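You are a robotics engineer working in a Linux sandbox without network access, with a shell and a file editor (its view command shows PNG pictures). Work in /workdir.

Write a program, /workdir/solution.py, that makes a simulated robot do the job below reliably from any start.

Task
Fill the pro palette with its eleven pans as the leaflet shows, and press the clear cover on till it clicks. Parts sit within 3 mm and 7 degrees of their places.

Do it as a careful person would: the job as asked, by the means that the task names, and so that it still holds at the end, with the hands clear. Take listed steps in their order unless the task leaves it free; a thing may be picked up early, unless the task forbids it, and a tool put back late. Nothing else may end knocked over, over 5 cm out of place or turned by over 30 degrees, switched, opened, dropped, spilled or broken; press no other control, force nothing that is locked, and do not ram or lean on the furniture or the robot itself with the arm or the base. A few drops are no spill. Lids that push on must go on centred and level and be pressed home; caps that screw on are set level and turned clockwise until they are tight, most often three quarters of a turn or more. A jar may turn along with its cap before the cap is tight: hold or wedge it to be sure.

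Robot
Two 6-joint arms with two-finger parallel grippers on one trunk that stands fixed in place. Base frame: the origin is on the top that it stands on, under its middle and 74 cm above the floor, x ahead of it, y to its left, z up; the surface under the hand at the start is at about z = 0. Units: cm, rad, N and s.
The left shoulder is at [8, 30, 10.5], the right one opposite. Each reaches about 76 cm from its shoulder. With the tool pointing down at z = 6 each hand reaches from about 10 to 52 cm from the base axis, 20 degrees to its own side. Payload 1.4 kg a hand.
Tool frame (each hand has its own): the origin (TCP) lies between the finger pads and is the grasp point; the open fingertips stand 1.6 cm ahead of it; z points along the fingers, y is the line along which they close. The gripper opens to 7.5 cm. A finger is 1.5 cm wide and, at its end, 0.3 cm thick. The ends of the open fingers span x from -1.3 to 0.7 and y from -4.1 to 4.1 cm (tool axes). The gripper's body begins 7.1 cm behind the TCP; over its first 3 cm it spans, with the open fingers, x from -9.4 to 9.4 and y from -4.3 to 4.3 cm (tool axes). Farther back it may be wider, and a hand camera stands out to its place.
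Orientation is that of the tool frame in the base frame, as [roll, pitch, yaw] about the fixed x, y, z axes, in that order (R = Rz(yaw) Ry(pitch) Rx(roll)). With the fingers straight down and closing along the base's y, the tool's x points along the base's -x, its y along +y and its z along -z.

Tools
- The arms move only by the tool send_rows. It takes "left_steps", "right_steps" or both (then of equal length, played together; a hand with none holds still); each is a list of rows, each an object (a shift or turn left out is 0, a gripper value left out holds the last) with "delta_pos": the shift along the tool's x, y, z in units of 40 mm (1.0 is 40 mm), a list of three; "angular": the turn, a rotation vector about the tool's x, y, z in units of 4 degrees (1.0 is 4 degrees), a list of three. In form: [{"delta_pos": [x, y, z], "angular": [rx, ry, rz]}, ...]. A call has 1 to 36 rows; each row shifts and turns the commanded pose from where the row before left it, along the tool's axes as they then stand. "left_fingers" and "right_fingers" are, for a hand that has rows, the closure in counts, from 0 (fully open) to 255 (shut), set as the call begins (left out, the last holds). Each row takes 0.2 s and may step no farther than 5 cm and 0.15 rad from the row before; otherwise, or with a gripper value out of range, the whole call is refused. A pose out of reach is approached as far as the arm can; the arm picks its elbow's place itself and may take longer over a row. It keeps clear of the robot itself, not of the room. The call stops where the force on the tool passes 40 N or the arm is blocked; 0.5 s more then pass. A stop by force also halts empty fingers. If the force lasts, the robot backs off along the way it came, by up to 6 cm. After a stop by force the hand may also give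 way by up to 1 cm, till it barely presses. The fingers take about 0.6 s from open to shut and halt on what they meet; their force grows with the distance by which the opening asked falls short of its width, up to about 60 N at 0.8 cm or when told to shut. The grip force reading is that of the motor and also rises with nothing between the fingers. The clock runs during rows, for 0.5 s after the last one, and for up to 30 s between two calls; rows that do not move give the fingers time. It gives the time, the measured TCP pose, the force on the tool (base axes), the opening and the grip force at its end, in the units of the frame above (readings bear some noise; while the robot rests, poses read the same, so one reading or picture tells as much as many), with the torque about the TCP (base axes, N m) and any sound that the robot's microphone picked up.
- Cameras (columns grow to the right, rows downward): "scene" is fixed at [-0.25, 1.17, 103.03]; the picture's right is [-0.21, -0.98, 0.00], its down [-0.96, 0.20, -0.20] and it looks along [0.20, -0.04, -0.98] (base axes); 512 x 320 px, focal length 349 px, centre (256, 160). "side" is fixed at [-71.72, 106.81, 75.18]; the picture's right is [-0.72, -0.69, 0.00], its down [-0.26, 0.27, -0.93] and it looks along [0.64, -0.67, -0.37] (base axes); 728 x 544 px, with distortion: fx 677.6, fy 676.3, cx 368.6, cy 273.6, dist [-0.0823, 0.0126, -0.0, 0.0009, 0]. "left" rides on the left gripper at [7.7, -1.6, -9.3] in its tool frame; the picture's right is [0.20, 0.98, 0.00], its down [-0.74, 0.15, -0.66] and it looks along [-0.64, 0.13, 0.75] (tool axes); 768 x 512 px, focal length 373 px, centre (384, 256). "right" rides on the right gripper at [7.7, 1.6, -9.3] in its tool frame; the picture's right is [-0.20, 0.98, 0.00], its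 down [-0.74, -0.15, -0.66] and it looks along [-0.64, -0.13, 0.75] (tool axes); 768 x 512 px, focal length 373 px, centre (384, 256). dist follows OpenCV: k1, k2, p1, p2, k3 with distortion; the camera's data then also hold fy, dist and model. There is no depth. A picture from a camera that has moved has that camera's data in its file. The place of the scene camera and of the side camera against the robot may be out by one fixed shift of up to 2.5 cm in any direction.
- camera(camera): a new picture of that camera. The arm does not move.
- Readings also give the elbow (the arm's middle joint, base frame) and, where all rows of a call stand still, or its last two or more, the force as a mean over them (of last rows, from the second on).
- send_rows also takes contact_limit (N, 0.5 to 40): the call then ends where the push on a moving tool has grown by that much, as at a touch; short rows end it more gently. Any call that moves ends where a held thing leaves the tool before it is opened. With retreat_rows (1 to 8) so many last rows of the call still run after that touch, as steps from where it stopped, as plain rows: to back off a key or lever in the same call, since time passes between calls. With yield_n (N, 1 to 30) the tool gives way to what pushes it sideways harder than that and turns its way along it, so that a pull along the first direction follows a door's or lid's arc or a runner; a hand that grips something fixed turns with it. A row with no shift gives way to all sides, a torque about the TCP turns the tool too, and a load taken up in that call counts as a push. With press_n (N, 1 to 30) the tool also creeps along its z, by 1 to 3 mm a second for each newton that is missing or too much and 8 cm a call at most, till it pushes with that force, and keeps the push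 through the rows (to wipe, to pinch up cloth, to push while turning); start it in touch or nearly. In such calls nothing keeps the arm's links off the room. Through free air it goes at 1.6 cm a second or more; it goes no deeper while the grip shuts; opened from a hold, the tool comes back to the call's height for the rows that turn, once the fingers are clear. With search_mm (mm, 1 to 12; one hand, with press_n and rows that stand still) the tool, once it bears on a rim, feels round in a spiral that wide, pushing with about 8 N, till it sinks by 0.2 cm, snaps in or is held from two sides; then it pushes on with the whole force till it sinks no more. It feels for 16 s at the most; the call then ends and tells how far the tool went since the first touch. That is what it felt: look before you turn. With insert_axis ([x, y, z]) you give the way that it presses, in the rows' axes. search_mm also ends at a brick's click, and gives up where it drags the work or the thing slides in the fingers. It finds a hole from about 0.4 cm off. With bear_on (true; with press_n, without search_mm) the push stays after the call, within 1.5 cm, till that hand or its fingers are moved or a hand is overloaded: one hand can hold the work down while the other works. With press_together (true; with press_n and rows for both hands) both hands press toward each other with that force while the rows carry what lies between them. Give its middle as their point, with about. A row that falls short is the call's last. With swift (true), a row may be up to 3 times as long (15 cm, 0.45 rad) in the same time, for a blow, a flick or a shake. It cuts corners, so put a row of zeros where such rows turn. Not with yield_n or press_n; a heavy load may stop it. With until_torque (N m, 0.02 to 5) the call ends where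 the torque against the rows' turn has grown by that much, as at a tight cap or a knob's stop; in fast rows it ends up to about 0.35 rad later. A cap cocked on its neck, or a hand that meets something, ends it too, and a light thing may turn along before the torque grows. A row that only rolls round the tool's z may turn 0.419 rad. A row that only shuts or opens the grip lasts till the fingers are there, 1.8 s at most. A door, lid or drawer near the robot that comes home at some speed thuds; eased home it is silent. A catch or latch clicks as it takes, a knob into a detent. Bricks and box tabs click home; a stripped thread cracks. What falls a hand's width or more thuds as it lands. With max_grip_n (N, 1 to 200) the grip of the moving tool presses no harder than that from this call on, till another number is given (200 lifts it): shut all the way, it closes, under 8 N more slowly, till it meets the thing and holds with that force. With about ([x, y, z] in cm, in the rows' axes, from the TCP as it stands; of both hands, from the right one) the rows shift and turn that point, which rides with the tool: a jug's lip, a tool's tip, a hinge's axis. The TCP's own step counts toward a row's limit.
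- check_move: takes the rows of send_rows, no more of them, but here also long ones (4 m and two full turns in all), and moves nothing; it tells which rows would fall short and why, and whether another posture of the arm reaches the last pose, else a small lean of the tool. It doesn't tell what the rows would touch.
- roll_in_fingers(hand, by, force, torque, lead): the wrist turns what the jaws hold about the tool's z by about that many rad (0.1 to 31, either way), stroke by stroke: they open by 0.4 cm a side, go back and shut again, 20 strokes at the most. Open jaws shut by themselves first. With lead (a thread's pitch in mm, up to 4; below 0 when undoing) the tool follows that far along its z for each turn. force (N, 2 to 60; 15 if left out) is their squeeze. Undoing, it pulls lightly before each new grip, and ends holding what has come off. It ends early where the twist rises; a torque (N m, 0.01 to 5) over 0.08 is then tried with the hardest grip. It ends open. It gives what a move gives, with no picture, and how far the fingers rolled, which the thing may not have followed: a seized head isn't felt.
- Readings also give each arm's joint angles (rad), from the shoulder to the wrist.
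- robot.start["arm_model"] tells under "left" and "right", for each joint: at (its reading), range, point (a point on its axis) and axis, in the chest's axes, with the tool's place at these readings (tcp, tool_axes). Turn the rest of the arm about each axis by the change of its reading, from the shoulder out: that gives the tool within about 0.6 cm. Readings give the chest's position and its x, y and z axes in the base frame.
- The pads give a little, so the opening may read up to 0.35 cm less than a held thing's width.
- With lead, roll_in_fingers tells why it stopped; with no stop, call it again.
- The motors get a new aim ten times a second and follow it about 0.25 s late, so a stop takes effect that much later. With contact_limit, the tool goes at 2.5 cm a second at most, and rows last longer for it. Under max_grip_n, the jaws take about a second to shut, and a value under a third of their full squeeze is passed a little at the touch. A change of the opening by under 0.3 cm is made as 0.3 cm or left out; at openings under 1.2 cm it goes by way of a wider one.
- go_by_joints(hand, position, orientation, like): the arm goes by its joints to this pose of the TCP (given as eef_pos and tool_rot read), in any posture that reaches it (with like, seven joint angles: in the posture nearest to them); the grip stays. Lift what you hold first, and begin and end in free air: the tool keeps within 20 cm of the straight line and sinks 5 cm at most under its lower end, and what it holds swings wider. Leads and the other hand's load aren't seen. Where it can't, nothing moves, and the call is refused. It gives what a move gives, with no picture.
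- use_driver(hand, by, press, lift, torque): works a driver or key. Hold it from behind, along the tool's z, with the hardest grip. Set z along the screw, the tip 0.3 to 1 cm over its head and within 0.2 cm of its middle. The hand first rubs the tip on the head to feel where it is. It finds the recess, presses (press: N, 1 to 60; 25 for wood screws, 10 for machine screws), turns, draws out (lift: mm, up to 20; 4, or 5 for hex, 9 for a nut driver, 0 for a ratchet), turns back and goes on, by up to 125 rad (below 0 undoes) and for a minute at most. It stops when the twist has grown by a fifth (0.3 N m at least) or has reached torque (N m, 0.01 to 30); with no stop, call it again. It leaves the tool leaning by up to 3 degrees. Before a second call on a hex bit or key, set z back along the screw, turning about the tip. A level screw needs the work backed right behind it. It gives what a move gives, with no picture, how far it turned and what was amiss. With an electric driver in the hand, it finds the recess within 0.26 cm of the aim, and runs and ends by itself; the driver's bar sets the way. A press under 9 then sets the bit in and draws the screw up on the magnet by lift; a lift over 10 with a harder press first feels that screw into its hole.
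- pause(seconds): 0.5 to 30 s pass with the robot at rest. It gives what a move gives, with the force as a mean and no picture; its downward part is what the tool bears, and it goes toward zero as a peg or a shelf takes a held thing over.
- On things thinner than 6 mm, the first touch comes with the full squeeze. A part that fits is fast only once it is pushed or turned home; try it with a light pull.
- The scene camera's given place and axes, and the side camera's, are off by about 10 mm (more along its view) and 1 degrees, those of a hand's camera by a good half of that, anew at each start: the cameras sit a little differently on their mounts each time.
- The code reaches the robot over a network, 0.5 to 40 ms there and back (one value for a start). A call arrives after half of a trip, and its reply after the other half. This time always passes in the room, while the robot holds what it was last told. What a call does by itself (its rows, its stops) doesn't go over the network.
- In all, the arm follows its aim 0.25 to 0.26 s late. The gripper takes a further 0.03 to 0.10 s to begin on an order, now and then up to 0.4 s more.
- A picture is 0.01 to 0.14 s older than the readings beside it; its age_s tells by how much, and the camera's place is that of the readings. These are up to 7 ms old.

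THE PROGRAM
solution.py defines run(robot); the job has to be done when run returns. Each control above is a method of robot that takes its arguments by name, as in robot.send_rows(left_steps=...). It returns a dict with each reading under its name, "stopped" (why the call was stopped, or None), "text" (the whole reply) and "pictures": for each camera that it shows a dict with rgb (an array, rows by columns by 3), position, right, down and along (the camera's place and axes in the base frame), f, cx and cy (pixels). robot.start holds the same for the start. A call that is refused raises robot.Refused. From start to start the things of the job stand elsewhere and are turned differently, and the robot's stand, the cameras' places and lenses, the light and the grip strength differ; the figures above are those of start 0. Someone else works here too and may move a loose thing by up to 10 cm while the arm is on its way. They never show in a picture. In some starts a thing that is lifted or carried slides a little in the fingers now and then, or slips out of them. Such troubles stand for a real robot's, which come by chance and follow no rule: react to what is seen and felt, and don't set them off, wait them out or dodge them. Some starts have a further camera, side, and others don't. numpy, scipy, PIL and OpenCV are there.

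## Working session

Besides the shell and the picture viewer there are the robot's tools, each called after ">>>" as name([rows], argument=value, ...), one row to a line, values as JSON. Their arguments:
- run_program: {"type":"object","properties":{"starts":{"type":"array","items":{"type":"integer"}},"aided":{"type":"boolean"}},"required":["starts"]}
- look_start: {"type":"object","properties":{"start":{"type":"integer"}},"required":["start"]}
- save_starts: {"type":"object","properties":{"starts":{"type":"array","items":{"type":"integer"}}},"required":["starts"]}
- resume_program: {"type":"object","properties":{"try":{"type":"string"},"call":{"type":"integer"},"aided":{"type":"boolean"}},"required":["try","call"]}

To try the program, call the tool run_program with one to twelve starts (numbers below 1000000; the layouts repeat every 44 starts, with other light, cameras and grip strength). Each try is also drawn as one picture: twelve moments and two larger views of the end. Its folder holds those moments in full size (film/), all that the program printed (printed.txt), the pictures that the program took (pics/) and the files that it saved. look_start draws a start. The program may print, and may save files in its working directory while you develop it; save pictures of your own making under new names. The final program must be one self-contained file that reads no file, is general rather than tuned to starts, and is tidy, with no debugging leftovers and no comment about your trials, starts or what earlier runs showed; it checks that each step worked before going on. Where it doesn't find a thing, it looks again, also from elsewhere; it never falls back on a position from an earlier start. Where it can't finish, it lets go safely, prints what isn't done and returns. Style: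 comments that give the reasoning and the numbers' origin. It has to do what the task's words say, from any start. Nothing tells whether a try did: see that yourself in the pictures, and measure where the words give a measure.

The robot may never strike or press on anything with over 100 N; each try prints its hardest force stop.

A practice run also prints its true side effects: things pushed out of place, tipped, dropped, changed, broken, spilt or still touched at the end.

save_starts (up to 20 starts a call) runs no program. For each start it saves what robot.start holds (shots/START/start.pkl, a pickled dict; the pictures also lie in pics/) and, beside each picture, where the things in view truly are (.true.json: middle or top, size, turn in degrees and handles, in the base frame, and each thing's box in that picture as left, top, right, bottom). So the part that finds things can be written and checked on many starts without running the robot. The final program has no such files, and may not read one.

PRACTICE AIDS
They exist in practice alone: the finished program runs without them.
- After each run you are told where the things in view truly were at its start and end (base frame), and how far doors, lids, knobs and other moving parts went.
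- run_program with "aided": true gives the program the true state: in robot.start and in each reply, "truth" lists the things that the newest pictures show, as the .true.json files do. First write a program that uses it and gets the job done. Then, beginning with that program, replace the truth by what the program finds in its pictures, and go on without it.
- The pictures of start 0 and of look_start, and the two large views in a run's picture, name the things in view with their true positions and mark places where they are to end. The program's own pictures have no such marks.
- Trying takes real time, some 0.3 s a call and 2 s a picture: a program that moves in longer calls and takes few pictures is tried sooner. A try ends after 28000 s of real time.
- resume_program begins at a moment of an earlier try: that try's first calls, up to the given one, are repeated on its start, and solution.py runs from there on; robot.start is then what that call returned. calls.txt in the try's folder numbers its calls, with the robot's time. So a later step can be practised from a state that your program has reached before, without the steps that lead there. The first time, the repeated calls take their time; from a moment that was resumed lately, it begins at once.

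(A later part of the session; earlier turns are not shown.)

```bash
cd /workdir/src && cat h_job.py | sed -n 1,420p
```

```text
# ---------------------------------------------------------------- the job

GRIP_FORCE = 40    # N; holds a pan against the seating push, and is well within what its metal takes
RELAY_COST = 6     # against the other costs: putting a pan down on the way beats seating it at a stretch
RELEASE = 0.35     # each finger opens this far; 1 cm lies between neighbouring pans, and a finger takes 0.4


def strain(arm, T):
    """What speaks against working at T: far out the arm sags and sticks more, and the wrist's roll has ends."""
    joints = arm.solve(T)
    if joints is None:
        return np.inf
    radius = radius_of(arm.hand, T)
    return (max(radius - 36, 20 - radius, 0) / 8) ** 2 + 0.3 * joints[5] ** 2


class Job:
    def __init__(self, robot):
        self.robot, self.calibration = robot, Calibration()
        self.scene = Scene(self.calibration)
        self.arms = [Arm(robot, hand, self.calibration) for hand in SIDE]
        for arm, partner in zip(self.arms, self.arms[::-1]):
            arm.partner = partner
            # Where an arm stands there is no wall.
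            balls = np.vstack(arm_balls(arm.hand, arm.joints, tool_balls(arm.hand, arm.gap)))
            self.scene.free[arm.hand] = max(PLATE_EDGE, np.max(SIDE[arm.hand] * balls[:, 1] + balls[:, 3]) + 1)
        self.parked = set()
        self.survey = []   # the views taken to get a first idea of the table
        self.tried = []    # (part, arm, grip, tool pose) of the attempts that didn't work out
        self.attempt = None  # and of the one under way
        self.bad_spots = []  # places to put a part down that couldn't be got to

    # ------------------------------------------------------------ getting about

    def room(self, arm, in_tool, blocks):
        """For planning ahead: the other arm will be at rest by then."""
        other = arm.partner
        balls = arm_balls(other.hand, inverse(other.hand, self.rest_pose(other)), tool_balls(other.hand, FULL_GAP))
        return Room(arm, in_tool, self.scene.tall_blocks() + blocks, np.vstack(balls))

    def rest_pose(self, arm):
        return around(arm.hand, 0, 23, 13)

    def travel(self, arm, T, gap=None):
        """Takes the tool to T over everything that lies on the table, with the other arm out of the way."""
        if arm.partner not in self.parked:
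            self.park(arm.partner)
        self.parked.discard(arm)
        self.go(arm, T, gap)

    def park(self, arm):
        self.go(arm, self.rest_pose(arm))
        self.parked.add(arm)

    def go(self, arm, T, gap=None):
        in_tool = tool_balls(arm.hand, max(arm.gap, gap or 0), arm.held, arm.hold)
        low = [floor(TRAVEL_HEIGHT - 1)] + (self.scene.part_blocks(arm.held) if self.scene.has_palette else [])
        other = arm.partner
        balls = arm_balls(other.hand, other.joints, tool_balls(other.hand, other.gap))
        room = Room(arm, in_tool, self.scene.tall_blocks() + low, np.vstack(balls))
        goal = arm.solve(T, 0.0)
        path = None if goal is None or room.clearance(goal) < -0.2 else room.route(goal)
        if path is None:
            raise Setback(f"there is no clear way for the {arm.hand} arm")
        arm.follow(path, gap=gap)

    def lowest(self, arm, T, hold=None, part=None):
        """The height of the fingertips or of the held part's lowest point, with the tool at T."""
        balls = tool_balls(arm.hand, 3, part, hold)
        return (apply(T, balls[:, :3])[:, 2] - balls[:, 3]).min()

    def lifted(self, arm, T, hold=None, part=None, way=UP):
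        """T, raised this way till the fingertips and the held part are at travel height, and by 2.5 cm at least."""
        return frame(p=way / max(way[2], 0.3) * max(TRAVEL_HEIGHT + 0.1 - self.lowest(arm, T, hold, part), 2.5)) @ T

    def rise(self, arm, way=UP):
        """Straight out of the work, first slowly."""
        start = arm.tool
        clear = frame(p=1.2 * way) @ start
        top = self.lifted(arm, start, arm.hold, arm.held, way)
        try:
            path = arm.straight(start, clear, 0.4) + arm.straight(clear, top, 1.2)
        except Setback:  # at the end of its reach the shoulder can still lift the whole arm
            path = [arm.dipped(arm.joints, np.zeros(3), z) for z in np.linspace(start[2, 3], top[2, 3], 7)[1:]]
        arm.follow(path)

    def effort(self, arm, T, gap, part, top, tolerance=0.0):
        """What speaks against the way from `top` down to T; infinite if it isn't clear or in reach."""
        path = [arm.solve(T + t * (top - T)) for t in (0, 0.12, 0.3, 0.6, 1)]
        if any(joints is None for joints in path):
            return np.inf
        # Far from the palette heights are some millimetres out. The part itself tells where the ground is.
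        sunk = 0.0
        if arm.held is None and np.linalg.norm((T - part.pose)[:3, 3]) < 3:
            sunk = np.clip(self.scene.ground(part.pose[:3, 3]) - apply(part.pose, part.hull())[:, 2].min(), 0, 0.6)
        room = self.room(arm, tool_balls(arm.hand, gap), self.scene.ground_blocks(sunk) + self.scene.part_blocks(part))
        clearance = min(map(room.clearance, path))
        return np.inf if clearance < -tolerance else strain(arm, T) + 4 * max(0.4 - clearance, 0)

    # ------------------------------------------------------------ looking

    def look(self, arm, afresh=False):
        view = View(arm, self.robot.camera(camera=arm.hand)["pictures"][arm.hand]["rgb"])
        mask = view.mask.copy()
        if arm.held is not None:
            view.shows_hold = self.see_hold(arm, view)
            if not arm.held.is_cover:
                cover_up(mask, apply(inv(self.calibration.mount(arm.hand)) @ arm.hold, arm.held.hull(0.15)))
        view.shows_palette = self.scene.see_palette(view, mask, afresh)
        return view

    def see_hold(self, arm, view):
        """Measures how the part sits in the fingers."""
        fit = fit_in_fingers(view, arm.held, arm.hold, 0.2)
        if fit is not None:
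            arm.hold = self.calibration.mount(arm.hand) @ frame(fit.pose[:3, :3], fit.pose[:3, 3] * arm.stretch)
        return fit is not None

    def loose_parts(self):
        return [part for part in self.scene.parts if not part.seated and all(part is not arm.held for arm in self.arms)]

    def lookouts(self):
        """(arm, tool pose, camera pose, mask) from which to look over the table with shut fingers."""
        found = []
        for arm in self.arms:
            mount = self.calibration.mount(arm.hand)
            mask = cv2.dilate(finger_mask(mount, 0), np.ones((41, 41), np.uint8))
            mask[:20] = mask[:, :25] = mask[:, -25:] = 1
            for inward, radius, roll, (z, pitch) in itertools.product(
                    range(-75, 80, 15), (20, 26, 33, 40), (0, 50, -50, 100, -100), ((13, 0), (15, 14), (9, -10))):
                T = around(arm.hand, -SIDE[arm.hand] * inward * DEG, radius, z, roll * DEG, pitch * DEG)
                if arm.solve(T, 0.12) is not None:
                    found.append((arm, T, T @ mount, mask))
        return found

    def look_from_best(self, worth, afresh=False):
        """Goes to the best lookout that can be reached, as worth(arm, T, camera, mask) has it, and looks."""
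        ranked = sorted(((worth(*lookout), i) for i, lookout in enumerate(self.lookouts)), reverse=True)
        tries = 0
        for value, i in ranked:
            arm, T, _, _ = self.lookouts[i]
            if value <= 0 or tries == 4:
                break
            if self.room(arm, tool_balls(arm.hand, FULL_GAP), []).clearance(inverse(arm.hand, T)) > 1.5:
                try:
                    self.travel(arm, T, gap=0)
                    return self.look(arm, afresh)
                except Setback:
                    tries += 1
        return None

    def views_round(self, centre, spread, count, earlier=(), afresh=False):
        """Yields views, each showing as much as it can of what the ones before it haven't, near `centre` first."""
        places = np.c_[workplace(2.5), np.full(len(workplace(2.5)), BOARD_TOP + PAN_HEIGHT)]
        chance = np.exp(-0.5 * (np.linalg.norm(places[:, :2] - centre[:2], axis=1) / spread) ** 2) + 1e-3
        for view in earlier:
            chance *= 1 - 0.9 * self.scene.sight(view.camera, view.mask, places)
        for _ in range(count):
            view = self.look_from_best(lambda arm, T, camera, mask: (0.7 if arm in self.parked else 1)
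                                       * chance @ self.scene.sight(camera, mask, places), afresh)
            if view is None:
                return
            chance *= 1 - 0.9 * self.scene.sight(view.camera, view.mask, places)
            yield view

    def palette_sight(self, camera, mask):
        """How well a camera there would show the palette's wells."""
        wells = np.array([self.scene.seat_of(pan)[:3, 3] for pan in self.scene.pans])
        return self.scene.sight(camera, mask, wells)

    def calibrate(self, arm, count):
        """Looks at the palette from where the filter is least sure of how it will appear."""
        def worth(other, T, camera, mask):
            sight = self.palette_sight(camera, mask) if other is arm and not any(T is S for S in used) else [0]
            if np.min(sight) == 0:
                return 0
            seen, H = self.calibration.predict(arm.hand, self.calibration.reading(arm.hand, T), np.zeros(6))
            noise = np.square([0.03] * 3 + [0.002] * 3) * (np.linalg.norm(seen[:3, 3]) / 22) ** 4
            return np.linalg.slogdet(H @ self.calibration.P @ H.T / noise + np.eye(6))[1]

        used, good = [], 0
        for _ in range(count + 3):
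            view = self.look_from_best(worth, afresh=True)
            if view is None:
                break
            self.survey.append(view)
            used.append(min((T for other, T, _, _ in self.lookouts if other is arm),
                            key=lambda T: np.linalg.norm(to_vector(inv(T) @ arm.tool) * [1, 1, 1, 9, 9, 9])))
            good += view.shows_palette
            if good == count:
                break

    def find_mounts(self):
        """Each camera's seat on its hand, from the open fingers in its picture."""
        for arm in self.arms:
            rgb = self.robot.start["pictures"][arm.hand]["rgb"]
            for inward in (0, 0.5, 1, None):
                fit = fit_mount(arm.hand, prepare(rgb), arm.gap)
                if fit.match > 0.75:
                    break
                if inward is None:
                    raise Setback(f"the {arm.hand} camera doesn't show its fingers")
                self.travel(arm, around(arm.hand, -SIDE[arm.hand] * inward, 24, 10), FULL_GAP)  # before another background
                rgb = self.robot.camera(camera=arm.hand)["pictures"][arm.hand]["rgb"]
            self.calibration.mounts[arm.hand] = inv(fit.pose)
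            self.survey.append(View(arm, rgb))

    def get_bearings(self):
        scene = self.scene
        self.find_mounts()
        for view in self.views_round(np.array([28.0, 0]), 20, 16, afresh=True):
            self.survey.append(view)
            if scene.has_palette:
                break
        else:
            raise Setback("the palette wasn't found")
        palette = self.calibration.palette
        for arm, count in zip(sorted(self.arms, key=lambda arm: radius_of(arm.hand, palette)), (4, 3)):
            self.calibrate(arm, count)
        scene.leaflet = find_leaflet(self.survey)
        if scene.leaflet is None:
            for view in self.views_round(palette[:3, 3] + [18, 0, 0], 10, 4):  # it stands behind the board
                self.survey.append(view)
                scene.leaflet = find_leaflet(self.survey)
                if scene.leaflet is not None:
                    break
        for view in self.survey:
            scene.see_parts(view, scene.parts)
        if any(part.pose is None for part in scene.parts):
            for view in self.views_round(palette[:3, 3], 28, 16, self.survey):
                scene.see_parts(view, scene.parts)
                if all(part.pose is not None for part in scene.parts):
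                    break

    def find_again(self, part, closely=False):
        """Searches for a part, first round where it last was."""
        centre = (self.calibration.palette if part.pose is None else part.pose)[:3, 3]
        spread = 28 if part.pose is None else 2 if closely else 8
        part.pose, part.doubt = None, np.inf
        for view in self.views_round(centre, spread, 14):
            self.scene.see_parts(view, self.loose_parts())
            if part.pose is not None:
                return
        raise Setback(f"the {part.name} wasn't found")

    # ------------------------------------------------------------ picking up

    def seatings(self, arm, part, hold):
        """(strain, turn) of each way to turn the part in its seat that is in reach, best first."""
        seat = self.scene.seat_of(part)
        found = [(strain(arm, seat @ frame(rz(turn)) @ inv(hold)), turn) for turn in part.symmetry]
        return sorted(option for option in found if option[0] < np.inf)

    def best_seating(self, arm, part, hold, width):
        """(effort, turn) of the best of them that leaves the fingers room."""
        best = (np.inf, 0.0)
        for least, turn in self.seatings(arm, part, hold):
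            if least >= best[0]:
                break
            T = self.scene.seat_of(part) @ frame(rz(turn)) @ inv(hold)
            best = min(best, (self.effort(arm, T, width + 2 * RELEASE, part, self.lifted(arm, T, hold, part)), turn))
        return best

    def above(self, arm, part, grip):
        """Where the way down to a grip begins, at travel height."""
        return self.lifted(arm, part.pose @ inv(grip.hold), way=part.pose[:3, :3] @ grip.way)

    def bad_luck(self, part, arm, grip, T):
        """What earlier failures say against a grip: much if it is nearly the same, a little if it is of the same kind."""
        alike = lambda S: np.linalg.norm((S - T)[:3, 3]) < 2 and np.trace(S[:3, :3].T @ T[:3, :3]) > 1 + 2 * np.cos(25 * DEG)
        return sum(5 * alike(S) + (g.width == grip.width) + (g.pitch == grip.pitch) / 2
                   for p, a, g, S in self.tried if p is part and a is arm)

    def choose_grip(self, part):
        """(arm, grip, direct): the best way to take the part, and whether that hand can seat it as it is; or None."""
        @functools.cache
        def seat_cost(arm, kind, exact):
            grip = kinds[kind]
            if exact:
                cost, _ = self.best_seating(arm, part, grip.hold, grip.width)
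            else:  # a lower bound that is quick to get
                cost, _ = min(self.seatings(arm, part, grip.hold), default=(np.inf, 0))
            return 1.5 * cost + (grip.pitch / (12 * DEG)) ** 2

        options, kinds = [], {}
        for arm, grip in itertools.product(self.arms, grips_of(part)):
            T = part.pose @ inv(grip.hold)
            cost = grip.cost + self.bad_luck(part, arm, grip, T)
            least = cost + strain(arm, T)
            if least < np.inf:
                kind = (grip.pitch, grip.width, round(grip.hold[2, 3], 2))
                kinds.setdefault(kind, grip)
                options.append((least + min(seat_cost(arm, kind, False), RELAY_COST), cost, arm, grip, kind))
        best = (np.inf, None)
        for least, cost, arm, grip, kind in sorted(options, key=lambda option: option[0]):
            if least >= best[0] - 0.8:
                break
            cost += self.effort(arm, part.pose @ inv(grip.hold), grip.gap, part, self.above(arm, part, grip))
            if cost < best[0]:
                onward = seat_cost(arm, kind, True)
                if cost + min(onward, RELAY_COST) < best[0]:
                    best = (cost + min(onward, RELAY_COST), (arm, grip, onward < RELAY_COST))
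        return best[1]

    def make_room(self, part):
        """No grip is clear. Its place may be known too roughly, or a neighbour or the leaflet is too near."""
        self.find_again(part, closely=True)
        if self.choose_grip(part) is not None:
            return
        self.scene.leaflet_margin = LEAFLET_MARGIN / 3
        if self.choose_grip(part) is not None:
            return
        apart = lambda other: distances(part.hull(), blocks_of(other)).min()
        for other in sorted((other for other in self.loose_parts() if other is not part and other.pose is not None), key=apart):
            if apart(other) < 6 and self.choose_grip(other) is not None:
                return self.put_down(self.pick(other)[0])
        raise Setback(f"the {part.name} can't be gripped where it lies")

    def descend(self, arm, part, grip):
        """Takes the open fingers down beside the part."""
        tip, spare, lead = np.array([0, 0, TIP]), (grip.gap - grip.width) / 2, 0.0
        off = lambda T: (apply(arm.tool, tip) - apply(T, tip)) @ part.pose[:3, :3]
        part.handled = True
        # The joints stick and jump, and only a fresh way down sets the depth right. Too deep is the lesser fault.
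        for too_deep, too_shallow in ((0.22, 0.14), (0.3, 0.17), (0.38, 0.2), (0.45, 0.24)):
            near = part.pose @ frame(p=grip.way / grip.way[2] * (2.0 if part.is_cover else 1.2)) @ inv(grip.hold)
            for _ in range(4):  # just over it, till the fingers are sure to pass its sides
                arm.line(near, 1.0)
                along, across, above = np.abs(apply(inv(near) @ arm.tool, tip) - tip)
                if across < 0.05 + spare / 4 and along < 0.25 and above < 0.4:
                    break
            aim = part.pose @ shift(z=-lead) @ inv(grip.hold)
            arm.line(aim, 0.4, free=False)
            lead = off(aim)[2] / 2
            # Shut on a pan's top edge, the fingers could flip it: so see how they stand.
            view = self.look(arm)
            fit = fit_in_fingers(view, part, inv(arm.tool) @ part.pose, 0.2 + spare)
            if fit is not None:
                part.pose = frame(part.pose[:3, :3], (view.camera @ fit.pose)[:3, 3])
            miss = off(part.pose @ inv(grip.hold))
            if -too_deep < miss[2] < too_shallow and np.hypot(*miss[:2]) < 0.45:
                return
            if lead > 0.3:  # a finger may have come down on something
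                break
        raise Setback(f"the fingers didn't get down beside the {part.name}")

    def pick(self, part):
        """Returns the arm that holds the part, lifted, and whether it is to seat it itself."""
        for _ in range(6):
            if part.doubt == np.inf:
                self.find_again(part)
            choice = self.choose_grip(part)
            if choice is None:
                self.make_room(part)
                continue
            arm, grip, direct = choice
            self.attempt = (part, arm, grip, part.pose @ inv(grip.hold))
            self.travel(arm, self.above(arm, part, grip), grip.gap)
            expected, part.doubt = part.pose, np.inf
            self.scene.see_parts(self.look(arm), self.loose_parts())
            T, top = part.pose @ inv(grip.hold), self.above(arm, part, grip)
            as_expected = part.doubt < np.inf and pieces(expected, part.pose, 1.5, 0.25) == 1
            if as_expected and self.effort(arm, T, grip.gap, part, top, 0.06) < np.inf:
                break
            if part.doubt == np.inf:  # it has been moved, or glare hides it from here
                self.tried.append(self.attempt)
        else:
            raise Setback(f"no way to grip the {part.name} was found")
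        self.descend(arm, part, grip)
        hold = inv(arm.tool) @ part.pose
        hold[1, 3] = 0  # the fingers centre it
        arm.stay(6, gap=0, max_grip_n=GRIP_FORCE)
        if not grip.width - 0.5 < arm.gap < grip.width + 0.25:
            raise Setback(f"the fingers missed the {part.name}")
        arm.take(part, hold)
        self.rise(arm, part.pose[:3, :3] @ grip.way)
        return arm, direct

    # ------------------------------------------------------------ putting down

    def release(self, arm):
        part = arm.let_go()
        arm.stay(3, gap=arm.width + 2 * (1.0 if part.is_cover else RELEASE))
        self.rise(arm)

    def free_spots(self, part):
        """Places near the palette where the part would lie flat with room round it, the handiest first."""
        palette, size = self.calibration.palette, np.hypot(*part.half) if not part.is_round else part.half[0]
        local = np.c_[grid(span(30, 1.5), span(36, 1.5)), np.zeros(41 * 49)]
        inside = np.abs(local[:, :2] - [BOARD_MIDDLE, 0]) - BOARD_HALF
        spots = apply(level(palette), local)
        spots[:, 2] = np.where(inside.max(1) < 0, BOARD_TOP, 0) + part.height
        blocks = robot_blocks() + self.scene.tall_blocks() + self.scene.part_blocks(part) + self.scene.ground_blocks()[2:]
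        room = np.minimum(distances(spots - [0, 0, 0.5], blocks).min(1) - 1, np.abs(inside.max(1))) - size
        keep = (room > 1) & (spots[:, 0] > 8 + size)  # farther back the post and the plates hem the hand in
        return spots[keep], room[keep]

    def layings(self, arm, spot):
        """Tool poses that lay the held part on this spot: flat, or else so little tilted that it will tip flat."""
        pitch = np.arcsin(np.clip(arm.hold[0, 2], -1, 1))
        for lean in (0, np.clip(pitch / 2, -0.35, 0.35), np.clip(pitch, -0.7, 0.7)):
            hold = frame(ry(lean) @ arm.hold[:3, :3], arm.hold[:3, 3])
            T = min((frame(rz(yaw), spot) @ inv(hold) for yaw in np.arange(12) * np.pi / 6), key=lambda T: strain(arm, T))
            yield shift(z=spot[2] - arm.held.height - self.lowest(arm, T, arm.hold, arm.held)) @ T, abs(lean)

    def put_down(self, arm):
        """Lays the held part where the arm nearest to the palette can take it with its fingers straight down."""
        part, seat = arm.held, self.scene.seat_of(arm.held)
        near = min(self.arms, key=lambda arm: radius_of(arm.hand, seat))
        for _ in range(3):
            spots, room = self.free_spots(part)
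            reach = lambda arm: np.linalg.norm(spots[:, :2] - shoulder(arm.hand)[:2], axis=1)
            cost = (2 * (np.maximum(np.abs(reach(near) - 30) - 6, 0) / 6) ** 2 + (np.maximum(reach(arm) - 38, 0) / 6) ** 2
                    + np.linalg.norm(spots - seat[:3, 3], axis=1) / 20 + np.maximum(3 - room, 0)
                    + sum(20 * (np.linalg.norm(spots - spot, axis=1) < 8) for spot in self.bad_spots))
            best = (np.inf, None, None)
            for i in np.argsort(cost)[:150]:
```

```bash
cd /workdir/src && cat h_job.py | sed -n 420,620p
```

```text
            for i in np.argsort(cost)[:150]:
                if cost[i] >= best[0] - 1.5:
                    break
                for T, lean in self.layings(arm, spots[i]):
                    total = cost[i] + 20 * lean + 0.3 * self.effort(
                        arm, shift(z=0.2) @ T, arm.width + 2 * RELEASE + 0.6, part, self.lifted(arm, T, arm.hold, part))
                    best = min(best, (total, spots[i], T), key=lambda option: option[0])
                    if total < np.inf:
                        break
            _, spot, T = best
            if T is None:
                raise Setback(f"there is no room to put the {part.name} down")
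            pose = T @ arm.hold
            self.bad_spots.append(spot)
            self.travel(arm, self.lifted(arm, T, arm.hold, part))
            self.bad_spots.pop()
            self.scene.see_parts(self.look(arm), self.loose_parts())
            still_free = (np.linalg.norm(self.free_spots(part)[0] - spot, axis=1) < 1.2).any()
            if still_free and pieces(pose, T @ arm.hold, 0.6, 0.12) == 1:
                break
        self.lay(arm, T, spot[2] - part.height)

    def lay(self, arm, T, ground):
        """Lowers the tool, placed and turned like T, till the held part lies on ground of this height; lets go."""
        part = arm.held
        T = shift(z=ground - self.lowest(arm, T, arm.hold, part)) @ T
        arm.line(shift(z=0.8) @ T, 1.0)
        arm.line(shift(z=-0.25) @ T, 0.3, free=False)  # a little past it, to be sure of the touch
        self.release(arm)
        part.note(level(shift(z=ground + part.height - part.pose[2, 3]) @ part.pose), 1.0)

    # ------------------------------------------------------------ seating

    def seat(self, arm):
        """Lowers the held part into its seat. Returns False if this hold doesn't allow it."""
        part, scene = arm.held, self.scene
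        effort, turn = self.best_seating(arm, part, arm.hold, arm.width)
        if effort == np.inf:
            return False
        aim = lambda height: scene.seat_of(part) @ shift(z=height) @ frame(rz(turn)) @ inv(arm.hold)
        misfit = lambda: scene.misfit(part, arm.tool @ arm.hold)
        self.travel(arm, self.lifted(arm, aim(0), arm.hold, part))
        if not self.look(arm).shows_hold or self.effort(arm, aim(0.3), arm.width + 2 * RELEASE, part, aim(3)) == np.inf:
            return False
        for _ in range(5):
            self.enter(arm, aim)
            if misfit()[1] > 0.15 or part.is_cover:
                self.look(arm)
            aside, above, tilt, _ = misfit()
            # Fingertips that reach farther down than a seated pan stands out meet the palette first.
            too_deep = max(-self.lowest(arm, inv(arm.hold)) - (part.height - SEAT_DEPTH), 0)
            if above < (0.38 if part.is_cover else 0.2 + min(too_deep, 0.22)) and aside < 0.25 and tilt < 5 * DEG:
                self.release(arm)
                return True
            if max(0.3, too_deep + 0.2) < above < SEAT_DEPTH + 0.3 and not part.is_cover:
                # It stands on the rim, so its height is known: that corrects its distance from the camera, 10 cm up.
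                arm.stretch *= 1 + 0.6 * (above - SEAT_DEPTH + 0.04) / 10
            arm.line(aim(SEAT_DEPTH + 0.9), 0.4)
            if too_deep > 0.33:
                break
        raise Setback(f"the {part.name} didn't go into its seat")

    def enter(self, arm, aim):
        """Hovers 3 mm over the seat's rim, lines up, and dips in. The rim's chamfer catches about 1 mm."""
        foot = lambda: apply(arm.hold, [0, 0, -arm.held.height])
        entry = lambda: apply(aim(SEAT_DEPTH - 0.05), foot())

        def hover(height):
            joints = inverse(arm.hand, aim(SEAT_DEPTH - 0.05))
            return forward(arm.hand, arm.dipped(joints, foot(), entry()[2] + 0.05 + height))

        arm.follow(arm.straight(arm.tool, aim(SEAT_DEPTH + 0.9), 0.9) + arm.straight(aim(SEAT_DEPTH + 0.9), hover(0.35), 0.25))
        self.look(arm)
        for _ in range(3):
            off = inv(hover(0.3) @ arm.hold) @ arm.tool @ arm.hold
            is_square = np.linalg.norm(to_vector(off)[3:]) < 0.02 / np.hypot(*arm.held.half) + 0.005
            if abs(off[2, 3]) < 0.17 and np.hypot(*off[:2, 3]) < 0.2 and is_square:
                break
            arm.line(hover(0.3), 0.25, settle=2)
        arm.trim(foot(), entry())
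        dip = [arm.dipped(arm.joints, foot(), entry()[2] + z) for z in (0.15, 0, -0.15, -0.25, -0.25)]
        arm.clicked = arm.partner.clicked = False
        arm.follow(dip + arm.straight(forward(arm.hand, dip[-1]), aim(-0.15), 0.2), free=False)
        self.calibration.loosen_palette(0.03)

    def press_home(self):
        """Presses on the middle of the cover's handle with shut fingers till it clicks. Returns the arm that did.

        While gripped, the cover would tilt with the yielding wrist and bear on one edge.
        """
        top = self.scene.seat_of(self.scene.cover) @ shift(z=HANDLE_HEIGHT + 0.4 + TIP)
        arm, T = min(((arm, top @ frame(pointing_down(yaw))) for arm in self.arms for yaw in np.arange(4) * np.pi / 2),
                     key=lambda option: strain(*option))
        self.travel(arm, shift(z=2) @ T, gap=0)
        self.look(arm)
        for _ in range(2):
            arm.line(T, 0.5)
        for force in (15, 23, 30, 30):  # catches take up to about 25 N
            arm.stay(10, press_n=force)
            if arm.clicked or arm.partner.clicked:
                break
        self.rise(arm)
        if not (arm.clicked or arm.partner.clicked):
            raise Setback("the cover didn't click")
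        return arm

    # ------------------------------------------------------------ one part, and all of them

    def recover(self):
        """After a setback: nothing in the fingers, and the hands up."""
        for arm in self.arms:
            for tries_left in range(5, -1, -1):
                try:
                    if self.lowest(arm, arm.tool, arm.hold, arm.held) < TRAVEL_HEIGHT - 0.5:
                        if arm.held is None:
                            arm.stay(3, gap=arm.gap + 0.8)
                        self.rise(arm)
                    if arm.held is not None:
                        self.look(arm)
                        if tries_left:
                            self.put_down(arm)
                        else:  # no good spot can be got to: right here, then
                            self.lay(arm, arm.tool, self.scene.top_under(arm.held, arm.tool @ arm.hold))
                    break
                except Setback as why:
                    print("Setback:", why)

    def install(self, part):
        for _ in range(8):
            self.attempt, self.scene.leaflet_margin = None, LEAFLET_MARGIN
            if any(arm.held is not None for arm in self.arms):
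                raise Setback("a part can't be put down")
            try:
                arm, direct = self.pick(part)
                if direct and self.seat(arm):
                    view = self.look(self.press_home() if part.is_cover else arm)
                    part.seated = self.scene.is_home(view, part)
                    if part.seated:
                        return
                    self.scene.see_parts(view, [part])
                    raise Setback(f"the {part.name} doesn't sit right")
                self.put_down(arm)
            except Setback as why:
                print("Setback:", why)
                if self.attempt is not None:
                    self.tried.append(self.attempt)
                self.recover()

    def inspect(self):
        """Looks the palette over once more; a pan that two views show out of its seat is done again."""
        doubtful = np.array([pan.seated for pan in self.scene.pans])
        used = []
        for _ in range(3):
            if doubtful.any():
                view = self.look_from_best(lambda arm, T, camera, mask: doubtful @ self.palette_sight(camera, mask)
                                           * (1 - np.linalg.norm((camera - self.calibration.palette)[:3, 3]) / 60)
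                                           * all(np.linalg.norm((camera - earlier)[:3, 3]) > 5 for earlier in used))
                if view is not None:
                    used.append(view.camera)
                    doubtful &= [not self.scene.is_home(view, pan) for pan in self.scene.pans]
        for pan in itertools.compress(self.scene.pans, doubtful):
            pan.seated, pan.doubt = False, np.inf

    def do(self):
        self.get_bearings()
        for _ in range(3):
            for pan in self.scene.pans:
                if not pan.seated:
                    self.install(pan)
            self.inspect()
            if all(pan.seated for pan in self.scene.pans):
                self.install(self.scene.cover)
                return


def run(robot):
    job = Job(robot)
    try:
        job.do()
    except Setback as why:
        print("Giving up:", why)
        job.recover()
    for arm in job.arms:
        try:
            job.park(arm)
        except Setback as why:
            print("Not at rest:", why)
    missing = [part.name for part in job.scene.parts if not part.seated]
    print("Not in place: " + ", ".join(missing) if missing else "The palette is filled and its cover has clicked on.")
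```

```bash
cd /workdir/src && cat e_find.py g_scene.py
```

```text
# ---------------------------------------------------------------- finding things

GAMMA = 1.6  # blur mixes light, not pixel values: at this gamma a colour's edge shows where it truly is


class View:
    """A hand-camera picture, white-balanced on the grey fingers, with the readings that go with it."""

    def __init__(self, arm, rgb):
        self.hand, self.calibration, self.q, self.slack = arm.hand, arm.calibration, arm.q, arm.slack
        self.mask = finger_mask(self.calibration.mount(self.hand), arm.gap)
        image = prepare(rgb)
        white = image[:400][cv2.erode(self.mask, np.ones((25, 25), np.uint8))[:400] > 0].mean(0)
        clipped, image = np.clip((image - 244) / 8, 0, 1), image * (white.mean() / white)
        self.image = image + clipped * (image.max(2, keepdims=True) - image)  # or overexposed white would come out tinted
        self.light = np.percentile(self.image[self.mask == 0].mean(1), 85)

    @property
    def camera(self):
        return self.calibration.tool(self.hand, self.q, self.slack) @ self.calibration.mount(self.hand)

    def linear(self):
        return 200 * (np.maximum(self.image, 0) / 200) ** GAMMA

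    def on_plane(self, pixels, z):
        """Where the rays through these pixels meet a level plane (far off if they miss it)."""
        camera = self.camera
        rays = np.c_[(pixels - CENTRE) / FOCAL, np.ones(len(pixels))] @ camera[:3, :3].T
        return camera[:3, 3] + rays * (z - camera[2, 3]) / np.minimum(rays[:, 2:], -0.01)

    def scan(self, evidence, points, weights, places, yaws):
        """For a model stood at each yaw and place on the table, the evidence at its points."""
        back = inv(self.camera)
        evidence = (evidence * (self.mask == 0)).astype(np.float32)
        origins = apply(back, np.c_[places, np.zeros(len(places))]).astype(np.float32)
        scores = []
        for yaw in yaws:
            P = origins[:, None] + (points @ (back[:3, :3] @ rz(yaw)).T).astype(np.float32)
            u = np.where(P[..., 2:] > 2, project(P), -9).astype(np.float32)
            scores.append(cv2.remap(evidence, u[..., 0], u[..., 1], cv2.INTER_NEAREST) @ weights)
        return np.array(scores)


def workplace(step):
    """Places on the table that an arm can reach (60 cm from its axis, with the hand tilted out)."""
    places = grid(np.arange(TABLE_BACK, 64, step), span(72, step))
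    reach = np.min([np.linalg.norm(places - shoulder(hand)[:2], axis=1) for hand in SIDE], 0)
    return places[(reach < 60) & (reach > 8)]


def best_places(scores, places, yaws, count):
    """The best (score, place, yaw) of a scan, clearly apart from each other."""
    scores, best = scores.copy(), []
    for _ in range(count):
        i, j = np.unravel_index(scores.argmax(), scores.shape)
        best.append((scores[i, j], places[j], yaws[i]))
        scores[np.ix_(np.abs(wrap(yaws - yaws[i], np.pi)) < 0.4, np.linalg.norm(places - places[j], axis=1) < 4)] = -np.inf
    return best


def spread_of(fit):
    """How well the picture alone fixes a fit's place (cm)."""
    return np.sqrt(np.trace(np.linalg.inv(fit.information + np.diag([1e-2] * 3 + [1e2] * 3))[:3, :3]))


def palette_edges(pans, eye):
    """The palette's outline as seen from `eye` (its frame), its empty wells and its seated pans."""
    rims = [(INSERT_HALF, 0, 0.4), (CASE_HALF, -CASE_EDGE, 0.5), (CASE_HALF, BOARD_TOP - PALETTE_TOP, 2.2)]
    rims = [Edges(*rectangle(*half, z, 20, corner), GREY) for half, z, corner in rims]
    # On each side only the rim that stands out farthest, seen from there, meets the light board.
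    outermost = np.argmax([((rim.points - eye) * rim.out).sum(1) / (eye[2] - rim.points[:, 2]) for rim in rims], 0)
    edges = rims[0][outermost == 0] + rims[1][outermost == 1] + rims[2][outermost == 2]
    for pan in pans:
        if pan.seated:
            points, out = pan.outline(-PAN_RIM)
            edges += Edges(apply(pan.seat, points), out, -chroma(pan.colour), ceiling=0, play=WELL_PLAY)
        else:
            points, out = pan.outline(WELL_PLAY, SEAT_DEPTH - PAN_HEIGHT)
            edges += Edges(apply(pan.seat, points), out, GREY)
    return edges


def fit_palette(view, pans, guess, mask, reaches):
    edges = palette_edges(pans, inv(guess)[:3, 3])
    behind_pans = np.zeros_like(mask)
    for pan in pans:
        if pan.seated:
            cover_up(behind_pans, apply(guess @ pan.seat, pan.hull(0.1)))
    edges = edges[visible(behind_pans, edges.in_picture(guess)[0]) | (edges.points[:, 2] > 0)]
    return Fit(view.image, mask, edges, guess, [1, 1, 1, 0.06, 0.06, 0.06], reaches, view.light / 100)


def refit_palette(view, pans, guess, mask):
    """The palette's fit from a guess that may be 3 cm and 8 degrees out."""
    edges = palette_edges(pans, inv(guess)[:3, 3])[::3]
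    turned = [guess @ frame(rz(yaw)) for yaw in span(8, 2) * DEG]
    guess = slide(view.image, mask, edges, turned, grid(span(3, 0.25), span(3, 0.25), span(2.4, 1.2)), 2, 0.04)
    return fit_palette(view, pans, guess, mask, (10, 7, 5, 3, 2, 2))


def find_palette(view, pans):
    """A dark oblong with a light surround, proved by its wells. Returns its fit, or None."""
    dark = np.clip((0.62 - cv2.GaussianBlur(view.image[..., 0], (0, 0), 3) / view.light) / 0.15, -1, 1)
    inside = np.c_[grid(span(5.4, 1.8), span(8.4, 2.1)), np.full(63, PALETTE_TOP)]
    around = rectangle(CASE_HALF[0] + 2.2, CASE_HALF[1] + 2.2, BOARD_TOP + 1, 12, 0.5)[0]
    weights = np.r_[np.full(len(inside), 0.6 / len(inside)), np.full(len(around), -0.4 / len(around))]
    places, yaws = workplace(1.5), np.arange(-90, 90, 10) * DEG
    for score, place, yaw in best_places(view.scan(dark, np.vstack([inside, around]), weights, places, yaws), places, yaws, 2):
        for turn in (0, np.pi) if score > 0.45 else ():
            fit = refit_palette(view, pans, inv(view.camera) @ frame(rz(yaw + turn), (*place, PALETTE_TOP)), view.mask)
            if fit.match > 0.68 and fit.seen > 200:
                return fit
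    return None


def find_leaflet(views):
    """The leaflet's pose, from its pattern of dark pictures in all these views; or None."""
    left, up = grid(span(27, 1.5), np.arange(1.5, 26, 1.5)).T
    printed = sum(dark * (left > a) * (left < b) * (up > c) * (up < d) for a, b, c, d, dark in LEAFLET_PRINT)
    points, weights = on_leaflet(left, up), (printed - printed.mean()) / np.sum((printed - printed.mean()) ** 2)
    darkness = []
    for view in views:
        grey = cv2.GaussianBlur(view.image.mean(2), (0, 0), 3)
        darkness.append(np.clip(1 - grey / np.maximum(cv2.dilate(grey, np.ones((91, 91), np.uint8)), 1), 0, 0.6) - 0.15)
    places, yaws = grid(np.arange(36, 62, 1.5), span(48, 1.5)), span(12, 6) * DEG
    for step in (0.4, None):
        scores = sum(view.scan(dark, points, weights, places, yaws) for view, dark in zip(views, darkness))
        score, place, yaw = best_places(scores, places, yaws, 1)[0]
        if step:
            places, yaws = place + grid(span(2, step), span(2, step)), yaw + span(4.5, 1.5) * DEG
    return frame(rz(yaw), (*place, 0)) if score > 0.3 else None  # a view of the whole sheet would score 1


def fit_cover(view, guess, spread, reaches):
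    """Fits both edges of the gold band; the clear body itself hardly shows."""
    inner = np.array(CASE_HALF) - BAND_WIDTH
    edges = Edges(*rectangle(*CASE_HALF, 0, 30, 0.5), -chroma(GOLD)) + Edges(*rectangle(*inner, 0, 30, 0.5), chroma(GOLD))
    return Fit(view.image, view.mask, edges, guess, spread, reaches, view.light / 120)


def find_cover(view, places, height):
    """A thin gold frame at about this height. Returns its fit, or None."""
    gold = (view.image @ chroma(GOLD).astype(np.float32)) / (view.image.mean(2) + 20)
    thin = cv2.morphologyEx(cv2.GaussianBlur(gold, (0, 0), 1), cv2.MORPH_TOPHAT, np.ones((23, 23), np.uint8))
    band = np.clip(thin / 0.09 - 0.4, 0, 1)
    points = rectangle(*CASE_HALF, height, 16, 0.5)[0]
    weights, yaws = np.full(len(points), 1 / len(points)), np.arange(-90, 90, 6) * DEG
    wide, narrow = (cv2.GaussianBlur(cv2.dilate(band, np.ones((k, k), np.uint8)), (0, 0), k / 4) - 0.3 for k in (19, 7))
    best = None
    for score, place, yaw in best_places(view.scan(wide, points, weights, places, yaws), places, yaws, 4):
        if score < 0.12:
            break
        near, turns = place + grid(span(1.6, 0.2), span(1.6, 0.2)), yaw + span(6, 1.5) * DEG
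        _, place, yaw = best_places(view.scan(narrow, points, weights, near, turns), near, turns, 1)[0]
        guess = inv(view.camera) @ frame(rz(yaw), (*place, height))
        fit = fit_cover(view, guess, [1, 1, 0.6, 0.06, 0.06, 0.08], (16, 12, 8, 5, 3, 2, 2))
        if fit.match > 0.65 and fit.seen > 100 and spread_of(fit) < 0.5:
            if best is None or fit.match ** 2 * fit.seen > best.match ** 2 * best.seen:
                best = fit
    return best


def tint(colour):
    """A colour's hue and saturation as a point in a plane, whatever its brightness."""
    r, g, b = colour / max(np.mean(colour), 1)
    return np.array([r - (g + b) / 2, 0.866 * (g - b)])


def tint_error(pan, colour):
    """Under 1 for the pan's own colour. Its hue holds to a few degrees, but glare pales it, a dark one to under half."""
    own, seen = tint(pan.colour), tint(colour)
    own = own * np.clip(seen @ own / (own @ own), 1 / (1 + (76 / pan.colour.mean()) ** 2.2), 1)
    return np.linalg.norm(seen - own) / (0.06 + 0.24 * np.linalg.norm(own))


def fit_pan(view, pan, guess, shift_by, lift_by, tilt_by, reaches, held=False):
    """Fits the edge between a pan's colour and its metal rim."""
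    spread = [shift_by, shift_by, lift_by, *np.broadcast_to(tilt_by, 2), 1e-3 if pan.is_round else 0.3]
    weakest = 0.6 + 0.025 * np.linalg.norm(pan.colour - pan.colour.mean())
    outline = pan.outline(-(SQUARE_RIM if len(pan.symmetry) == 4 and not held else PAN_RIM))
    edges = Edges(*outline, -chroma(pan.colour), ceiling=0)
    if np.linalg.norm(guess[:3, 3]) < 23:
        # This near, the rim is wide enough to show its own tint and, round a dark pan, its brightness.
        # That counts: a tenth of a pixel is 0.25 mm in a held pan's distance.
        metal, colour, dark = unit(METAL ** GAMMA), pan.colour ** GAMMA, np.clip(2 - pan.colour.mean() / 80, 0, 1)
        edges = Edges(*outline, unit(metal * (colour @ metal) - colour) + 0.15 * metal * dark)
    mask = view.mask * (not held)  # the fingers hide nothing of a held pan's top
    fit = Fit(view.linear, mask, edges, guess, spread, reaches, weakest)
    inner = project(apply(fit.pose, pan.outline(-0.7)[0]))
    colours = sample(view.image, inner[None])[0][visible(view.mask, inner)]
    lit = colours[np.argsort(-colours.sum(1))[:len(colours) // (3 if held else 1)]]  # the fingers' shade drains the colour
    if len(colours) < 10 or fit.seen < 16 or tint_error(pan, np.median(lit, 0)) > 1:
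        fit.match = 0.0
    return fit


def even_patches(view):
    """The outline and colour of each patch of even colour, at three tolerances."""
    soft = cv2.GaussianBlur(view.image, (0, 0), 0.9)
    slope = np.hypot(cv2.Sobel(soft, cv2.CV_32F, 1, 0), cv2.Sobel(soft, cv2.CV_32F, 0, 1)).max(2) / 8 / view.light
    for limit in (0.018, 0.009, 0.04):
        even = ((slope < limit) & (view.mask == 0)).astype(np.uint8)
        even = cv2.morphologyEx(even, cv2.MORPH_OPEN, np.ones((2, 2), np.uint8))
        _, labels, boxes, _ = cv2.connectedComponentsWithStats(even, connectivity=4)
        for label, (x, y, w, h, area) in enumerate(boxes):
            if label and 20 < area < 60000 and area > 0.25 * w * h:
                patch = labels[y:y + h, x:x + w] == label
                outline = cv2.convexHull(cv2.findNonZero(patch.astype(np.uint8)))[:, 0] + [x, y]
                yield outline, np.median(soft[y:y + h, x:x + w][patch], 0)


def find_pans(view, pans, ground, hidden):
    """Each of these pans that shows in the view, with its fit.

    ground(point) is the height of what a pan would lie on there; hidden(eye, point) rules out
    places behind the leaflet, whose print shows pans too.
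    """
    def offer(pan, fit):
        if fit.match > (found[pan].match + 0.05 if pan in found else 0.8):
            found[pan] = fit

    camera, found = view.camera, {}
    for outline, colour in even_patches(view):
        for pan in pans:
            # A pan shows 0.8 to 1.75 times its own brightness, by the light's angle.
            shade = colour.mean() / pan.colour.mean() * 190 / max(view.light, 150)
            if tint_error(pan, colour) > 1 or not 0.55 < shade < 2 or (pan in found and found[pan].match > 0.9):
                continue
            under = ground(view.on_plane(outline, BOARD_TOP + PAN_HEIGHT).mean(0))
            (x, y), size, angle = cv2.minAreaRect(view.on_plane(outline, under + PAN_HEIGHT)[:, :2].astype(np.float32))
            middle = np.array([x, y, under + PAN_HEIGHT])
            distance = np.linalg.norm(middle - camera[:3, 3])
            if distance > 60 or hidden(camera[:3, 3], middle):
                continue
            # The patch lacks the blurred border, some 3 px wide.
            scale = (np.sort(size) + 6 * distance / FOCAL) / (2 * np.array(pan.half))
            guess = inv(camera) @ frame(rz((angle + 90 * (size[0] > size[1])) * DEG), middle)
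            fits = [fit_lying_pan(view, pan, guess)] if scale[0] > 0.45 and scale[1] > 0.6 and scale.max() < 1.8 else []
            is_flat = any(fit.match > 0.8 and tilt_of(camera @ fit.pose) < 5 * DEG for fit in fits)
            if pan.handled and not is_flat and distance < 35 and 0.6 < scale.max() < 3:
                # An ellipse is the picture of two circles. One that stands upright is hardly so by chance: it goes first.
                fits = fit_standing_pan(view, pan, view.on_plane(outline, under + pan.half[0]).mean(0)) + fits
            for fit in fits:
                offer(pan, fit)
    for pan in pans:
        if pan not in found and pan.pose is not None:  # at a slant, a leaning pan's patch doesn't show its size
            guess = inv(camera) @ pan.pose
            offer(pan, fit_pan(view, pan, guess, 0.5, 0.3, 0.03, reaches_for(guess)))
    return found


def reaches_for(guess):
    """Search distances (px) for a pan whose edge may be 4.5 mm from this guess."""
    reach = int(np.clip(0.45 * FOCAL / max(guess[2, 3], 1), 4, 12))
    return reach, reach, (reach + 2) // 2, 2, 2


def fit_lying_pan(view, pan, guess):
    """Most pans lie flat, but one may lean on the board's edge or on the rim of a well."""
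    reaches = reaches_for(guess)
    flat = fit_pan(view, pan, guess, 1, 0.4, 0.015, reaches)
    free = fit_pan(view, pan, flat.pose, 1, 0.5, 0.3, reaches[2:])
    if flat.match > 0.85 and (free.match < flat.match - 0.1 or tilt_of(view.camera @ free.pose) < 5 * DEG):
        return flat
    for way in np.arange(4) * np.pi / 2 if free.match < 0.9 else ():
        leaning = guess @ to_pose([0, 0, 0, 0.45 * np.cos(way), 0.45 * np.sin(way), 0])
        free = max(free, fit_pan(view, pan, leaning, 1, 0.5, 0.3, reaches), key=lambda fit: fit.match)
    return free if tilt_of(view.camera @ free.pose) < 55 * DEG else flat


def fit_standing_pan(view, pan, middle):
    """A pan that has slipped from the fingers may stand on its side. Returns the fits of one whose face is about here."""
    camera = view.camera
    towards = np.arctan2(*(camera[:3, 3] - middle)[1::-1])
    guesses = [inv(camera) @ frame(rz(towards + turn) @ ry(np.pi / 2), middle) for turn in span(75, 15) * DEG]
    fits = [fit_pan(view, pan, guess, 0.4, 0.4, (0.2, 0.015), reaches_for(guess)) for guess in guesses]
    return [fit for fit in fits if abs(tilt_of(camera @ fit.pose) - np.pi / 2) < 6 * DEG]


def fit_in_fingers(view, part, hold, aside):
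    """The fit of a part that sat between the fingers like `hold`, and is at most `aside` off their middle; or None."""
    mount = view.calibration.mount(view.hand)

    def fit_from(hold):
        if part.is_cover:
            return fit_cover(view, inv(mount) @ hold, [0.3, 0.3, 0.3, 0.06, 0.06, 0.06], (14, 8, 5, 3, 2, 2))
        return fit_pan(view, part, inv(mount) @ hold, 0.4, 0.5, 0.12, (10, 6, 3, 2, 2), held=True)

    fit = fit_from(hold)
    if fit.match < 0.85:  # it may have slid or pivoted since
        pivots = (0, 0.06, -0.06, 0.15, -0.15) if part.is_cover else (0, 0.3, -0.3, 0.6, -0.6)
        guesses = [shift(x, 0, TIP + z) @ frame(ry(pivot)) @ shift(z=-TIP) @ hold
                   for x in (0, 0.5, -0.5) for z in (0, 0.4, -0.4) for pivot in pivots]
        other = fit_from(mount @ max(map(fit_from, guesses), key=lambda fit: fit.match).pose)
        between_pads = abs((mount @ other.pose)[1, 3]) < aside and abs((mount @ other.pose)[1, 2]) < 0.1
        if between_pads and other.match > max(0.75, fit.match + 0.08):
            fit = other
    return fit if fit.match > 0.6 else None


# ---------------------------------------------------------------- what is known of the table

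class Scene:
    """Where everything was last seen, and what that means for the arms."""

    def __init__(self, calibration):
        self.calibration = calibration
        self.pans = make_pans()
        self.cover = Part("cover", GOLD, CASE_HALF, COVER_HEIGHT, (0, 0))
        self.leaflet, self.leaflet_margin = None, LEAFLET_MARGIN
        # A wall may stand right beside an arm's plate. This much (cm to each side) is known to be free.
        self.free = {hand: PLATE_EDGE for hand in SIDE}

    @property
    def parts(self):
        return self.pans + [self.cover]

    @property
    def has_palette(self):
        return self.calibration.palette_guess is not None

    def seat_of(self, part):
        return self.calibration.palette @ part.seat

    def tall_blocks(self):
        blocks = []
        for hand, s in SIDE.items():
            free = max(self.free[hand], s * self.calibration.palette[1, 3] + WORK_HALF if self.has_palette else 0)
            blocks.append(block(shift(0, s * (free + 50), 100), (150, 50), 150))
        if self.leaflet is None:  # till it is found, nothing goes farther ahead than the fingers stood at the start
            return blocks + [block(shift(72, 0, 14), (26, 100), 14), block(shift(77, 0, 30), (26, 100), 16)]
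        sheet = self.leaflet @ frame(ry(LEAFLET_LEAN)) @ shift(2, 0, LEAFLET_LENGTH)
        return blocks + [block(sheet, (2, LEAFLET_HALF), LEAFLET_LENGTH, 0, self.leaflet_margin)]

    def ground_blocks(self, sunk=0.0):
        palette = shift(z=-sunk) @ level(self.calibration.palette)
        return [floor(-sunk), block(palette @ shift(BOARD_MIDDLE, 0, BOARD_TOP - PALETTE_TOP), BOARD_HALF, 3),
                block(palette @ shift(z=-0.05), CASE_HALF, 3),
                block(palette @ shift(z=1.4 - PALETTE_TOP), np.add(CASE_HALF, 0.9), 3)]  # its brackets, 1.4 cm high

    def part_blocks(self, but):
        for part in self.parts:
            if part.seated:
                part.pose = self.seat_of(part)
        return [b for part in self.parts if part is not but and part.pose is not None for b in blocks_of(part)]

    def ground(self, point):
        """The height of what a thing would lie on there."""
        x, y, _ = apply(inv(self.calibration.palette), point)
        if abs(x) < CASE_HALF[0] and abs(y) < CASE_HALF[1]:
            return PALETTE_TOP
        return BOARD_TOP if abs(x - BOARD_MIDDLE) < BOARD_HALF[0] and abs(y) < BOARD_HALF[1] else 0.0

    def top_under(self, part, pose):
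        """The height at which a part would meet something on its way straight down from this pose."""
        points, blocks = apply(pose, part.hull()) * [1, 1, 0], self.ground_blocks() + self.part_blocks(part)
        return next(z for z in np.arange(TRAVEL_HEIGHT, -1, -0.1) if distances(points + z * UP, blocks).min() < 0.05)

    def hidden(self, eye, points):
        """Whether the leaflet stands between the eye and a point, or the point is off the work table."""
        points = np.asarray(points)
        off_table = points[..., 0] < TABLE_BACK
        if self.has_palette:
            off_table |= np.abs(points[..., 1] - self.calibration.palette[1, 3]) > WORK_HALF - 5
        if self.leaflet is None:
            return off_table | (points[..., 0] > 44)
        back = inv(self.leaflet @ frame(ry(LEAFLET_LEAN)))
        eye, points = apply(back, eye), apply(back, points)
        crossing = eye + (points - eye) * (eye[0] / np.minimum(eye[0] - points[..., :1], -1e-6))
        return off_table | (points[..., 0] > 0) & (np.abs(crossing[..., 1]) < LEAFLET_HALF + 0.5)

    def sight(self, camera, mask, points):
        """How well a camera there would show each point: 1 up to 28 cm away, 0 from 55 cm on."""
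        P = apply(inv(camera), points)
        shown = (P[:, 2] > 3) & visible(mask, project(P)) & ~self.hidden(camera[:3, 3], points)
        return shown * np.clip((55 - np.linalg.norm(P, axis=1)) / 27, 0, 1)

    def see_palette(self, view, mask, afresh=False):
        """Fits the palette, if it shows, and lets the calibration learn from it."""
        calibration, state = self.calibration, (view.hand, view.q, view.slack)
        good = lambda fit: fit is not None and fit.match > 0.7 and fit.seen > 80
        fit = None
        if self.has_palette:
            guess = calibration.predict(*state)[0]
            fit = fit_palette(view, self.pans, guess, mask, (7, 4, 2, 2))
            if fit.seen > 200 and fit.match < 0.8:
                fit = max(fit, refit_palette(view, self.pans, guess, mask), key=lambda fit: fit.match)
        if afresh and not good(fit):
            fit = find_palette(view, self.pans)
        if not good(fit):
            return False
        if not self.has_palette:
            calibration.place_palette(view.camera @ fit.pose)
        if calibration.surprise(*state, fit) > 7:
            if fit.match < 0.8 or fit.seen < 200:
                return False
            calibration.loosen_palette(1.0)
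        calibration.update(*state, fit)
        return True

    def see_parts(self, view, parts):
        """Notes where these parts lie, if the view shows them better than before or elsewhere."""
        camera = view.camera
        fits = find_pans(view, [part for part in parts if not part.is_cover], self.ground, self.hidden)
        if self.cover in parts:
            fit = None
            if self.cover.pose is not None:
                fit = fit_cover(view, inv(camera) @ self.cover.pose, [1, 1, 0.6, 0.06, 0.06, 0.08], (16, 12, 8, 5, 3, 2, 2))
            if fit is None or (fit.seen > 100 and fit.match < 0.65):
                fit = find_cover(view, workplace(1.2), BOARD_TOP + COVER_HEIGHT)
            if fit is None:  # it may have fallen onto the palette
                places = self.calibration.palette[:2, 3] + grid(span(13, 1.2), span(17, 1.2))
                fit = find_cover(view, places, PALETTE_TOP + COVER_HEIGHT)
            if fit is not None and fit.match > 0.65 and fit.seen > 100:
                fits[self.cover] = fit
        for part, fit in fits.items():
            pose, doubt = camera @ fit.pose, (0.02 * np.linalg.norm(fit.pose[:3, 3]) + spread_of(fit)) * (6 - 5 * fit.match)
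            moved = (part.pose is not None and np.linalg.norm((pose - part.pose)[:3, 3]) > doubt + part.doubt + 1
                     and self.sight(camera, view.mask, part.pose[None, :3, 3])[0] > 0.5)
            # Half seen, the cover's gold handle can pass for a pan.
            is_handle = (not part.is_cover and self.cover.pose is not None
                         and np.linalg.norm((pose - self.cover.pose)[:2, 3]) < 4)
            if (doubt < part.doubt or moved) and not is_handle:
                part.note(pose, doubt)

    def misfit(self, part, pose):
        """How far a part at this pose is from home: sideways, upward, tilted, turned."""
        off = inv(self.seat_of(part)) @ pose
        foot = apply(off, [0, 0, -part.height])
        turn = 0.0 if part.is_round else wrap(yaw_of(off), part.symmetry[1])
        return np.hypot(foot[0], foot[1]), off[2, 3], tilt_of(off), abs(turn)

    def is_home(self, view, part):
        """Whether the view shows the part in its seat. Off it, a pan is 0.6 cm higher or leans by 6 degrees and more."""
        guess = inv(view.camera) @ self.seat_of(part)
        if part.is_cover:
            fit = fit_cover(view, guess, [0.3, 0.3, 0.3, 0.03, 0.03, 0.03], (8, 5, 3, 2, 2))
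        else:
            fit = fit_pan(view, part, guess, 0.08, 0.3, 0.1, (7, 4, 2, 2))
        aside, above, tilt, turn = self.misfit(part, view.camera @ fit.pose)
        is_level = tilt < (2 if part.is_cover else 5) * DEG
        return fit.match > 0.7 and aside < 0.25 and -0.45 < above < 0.2 and is_level and turn < 5 * DEG
```

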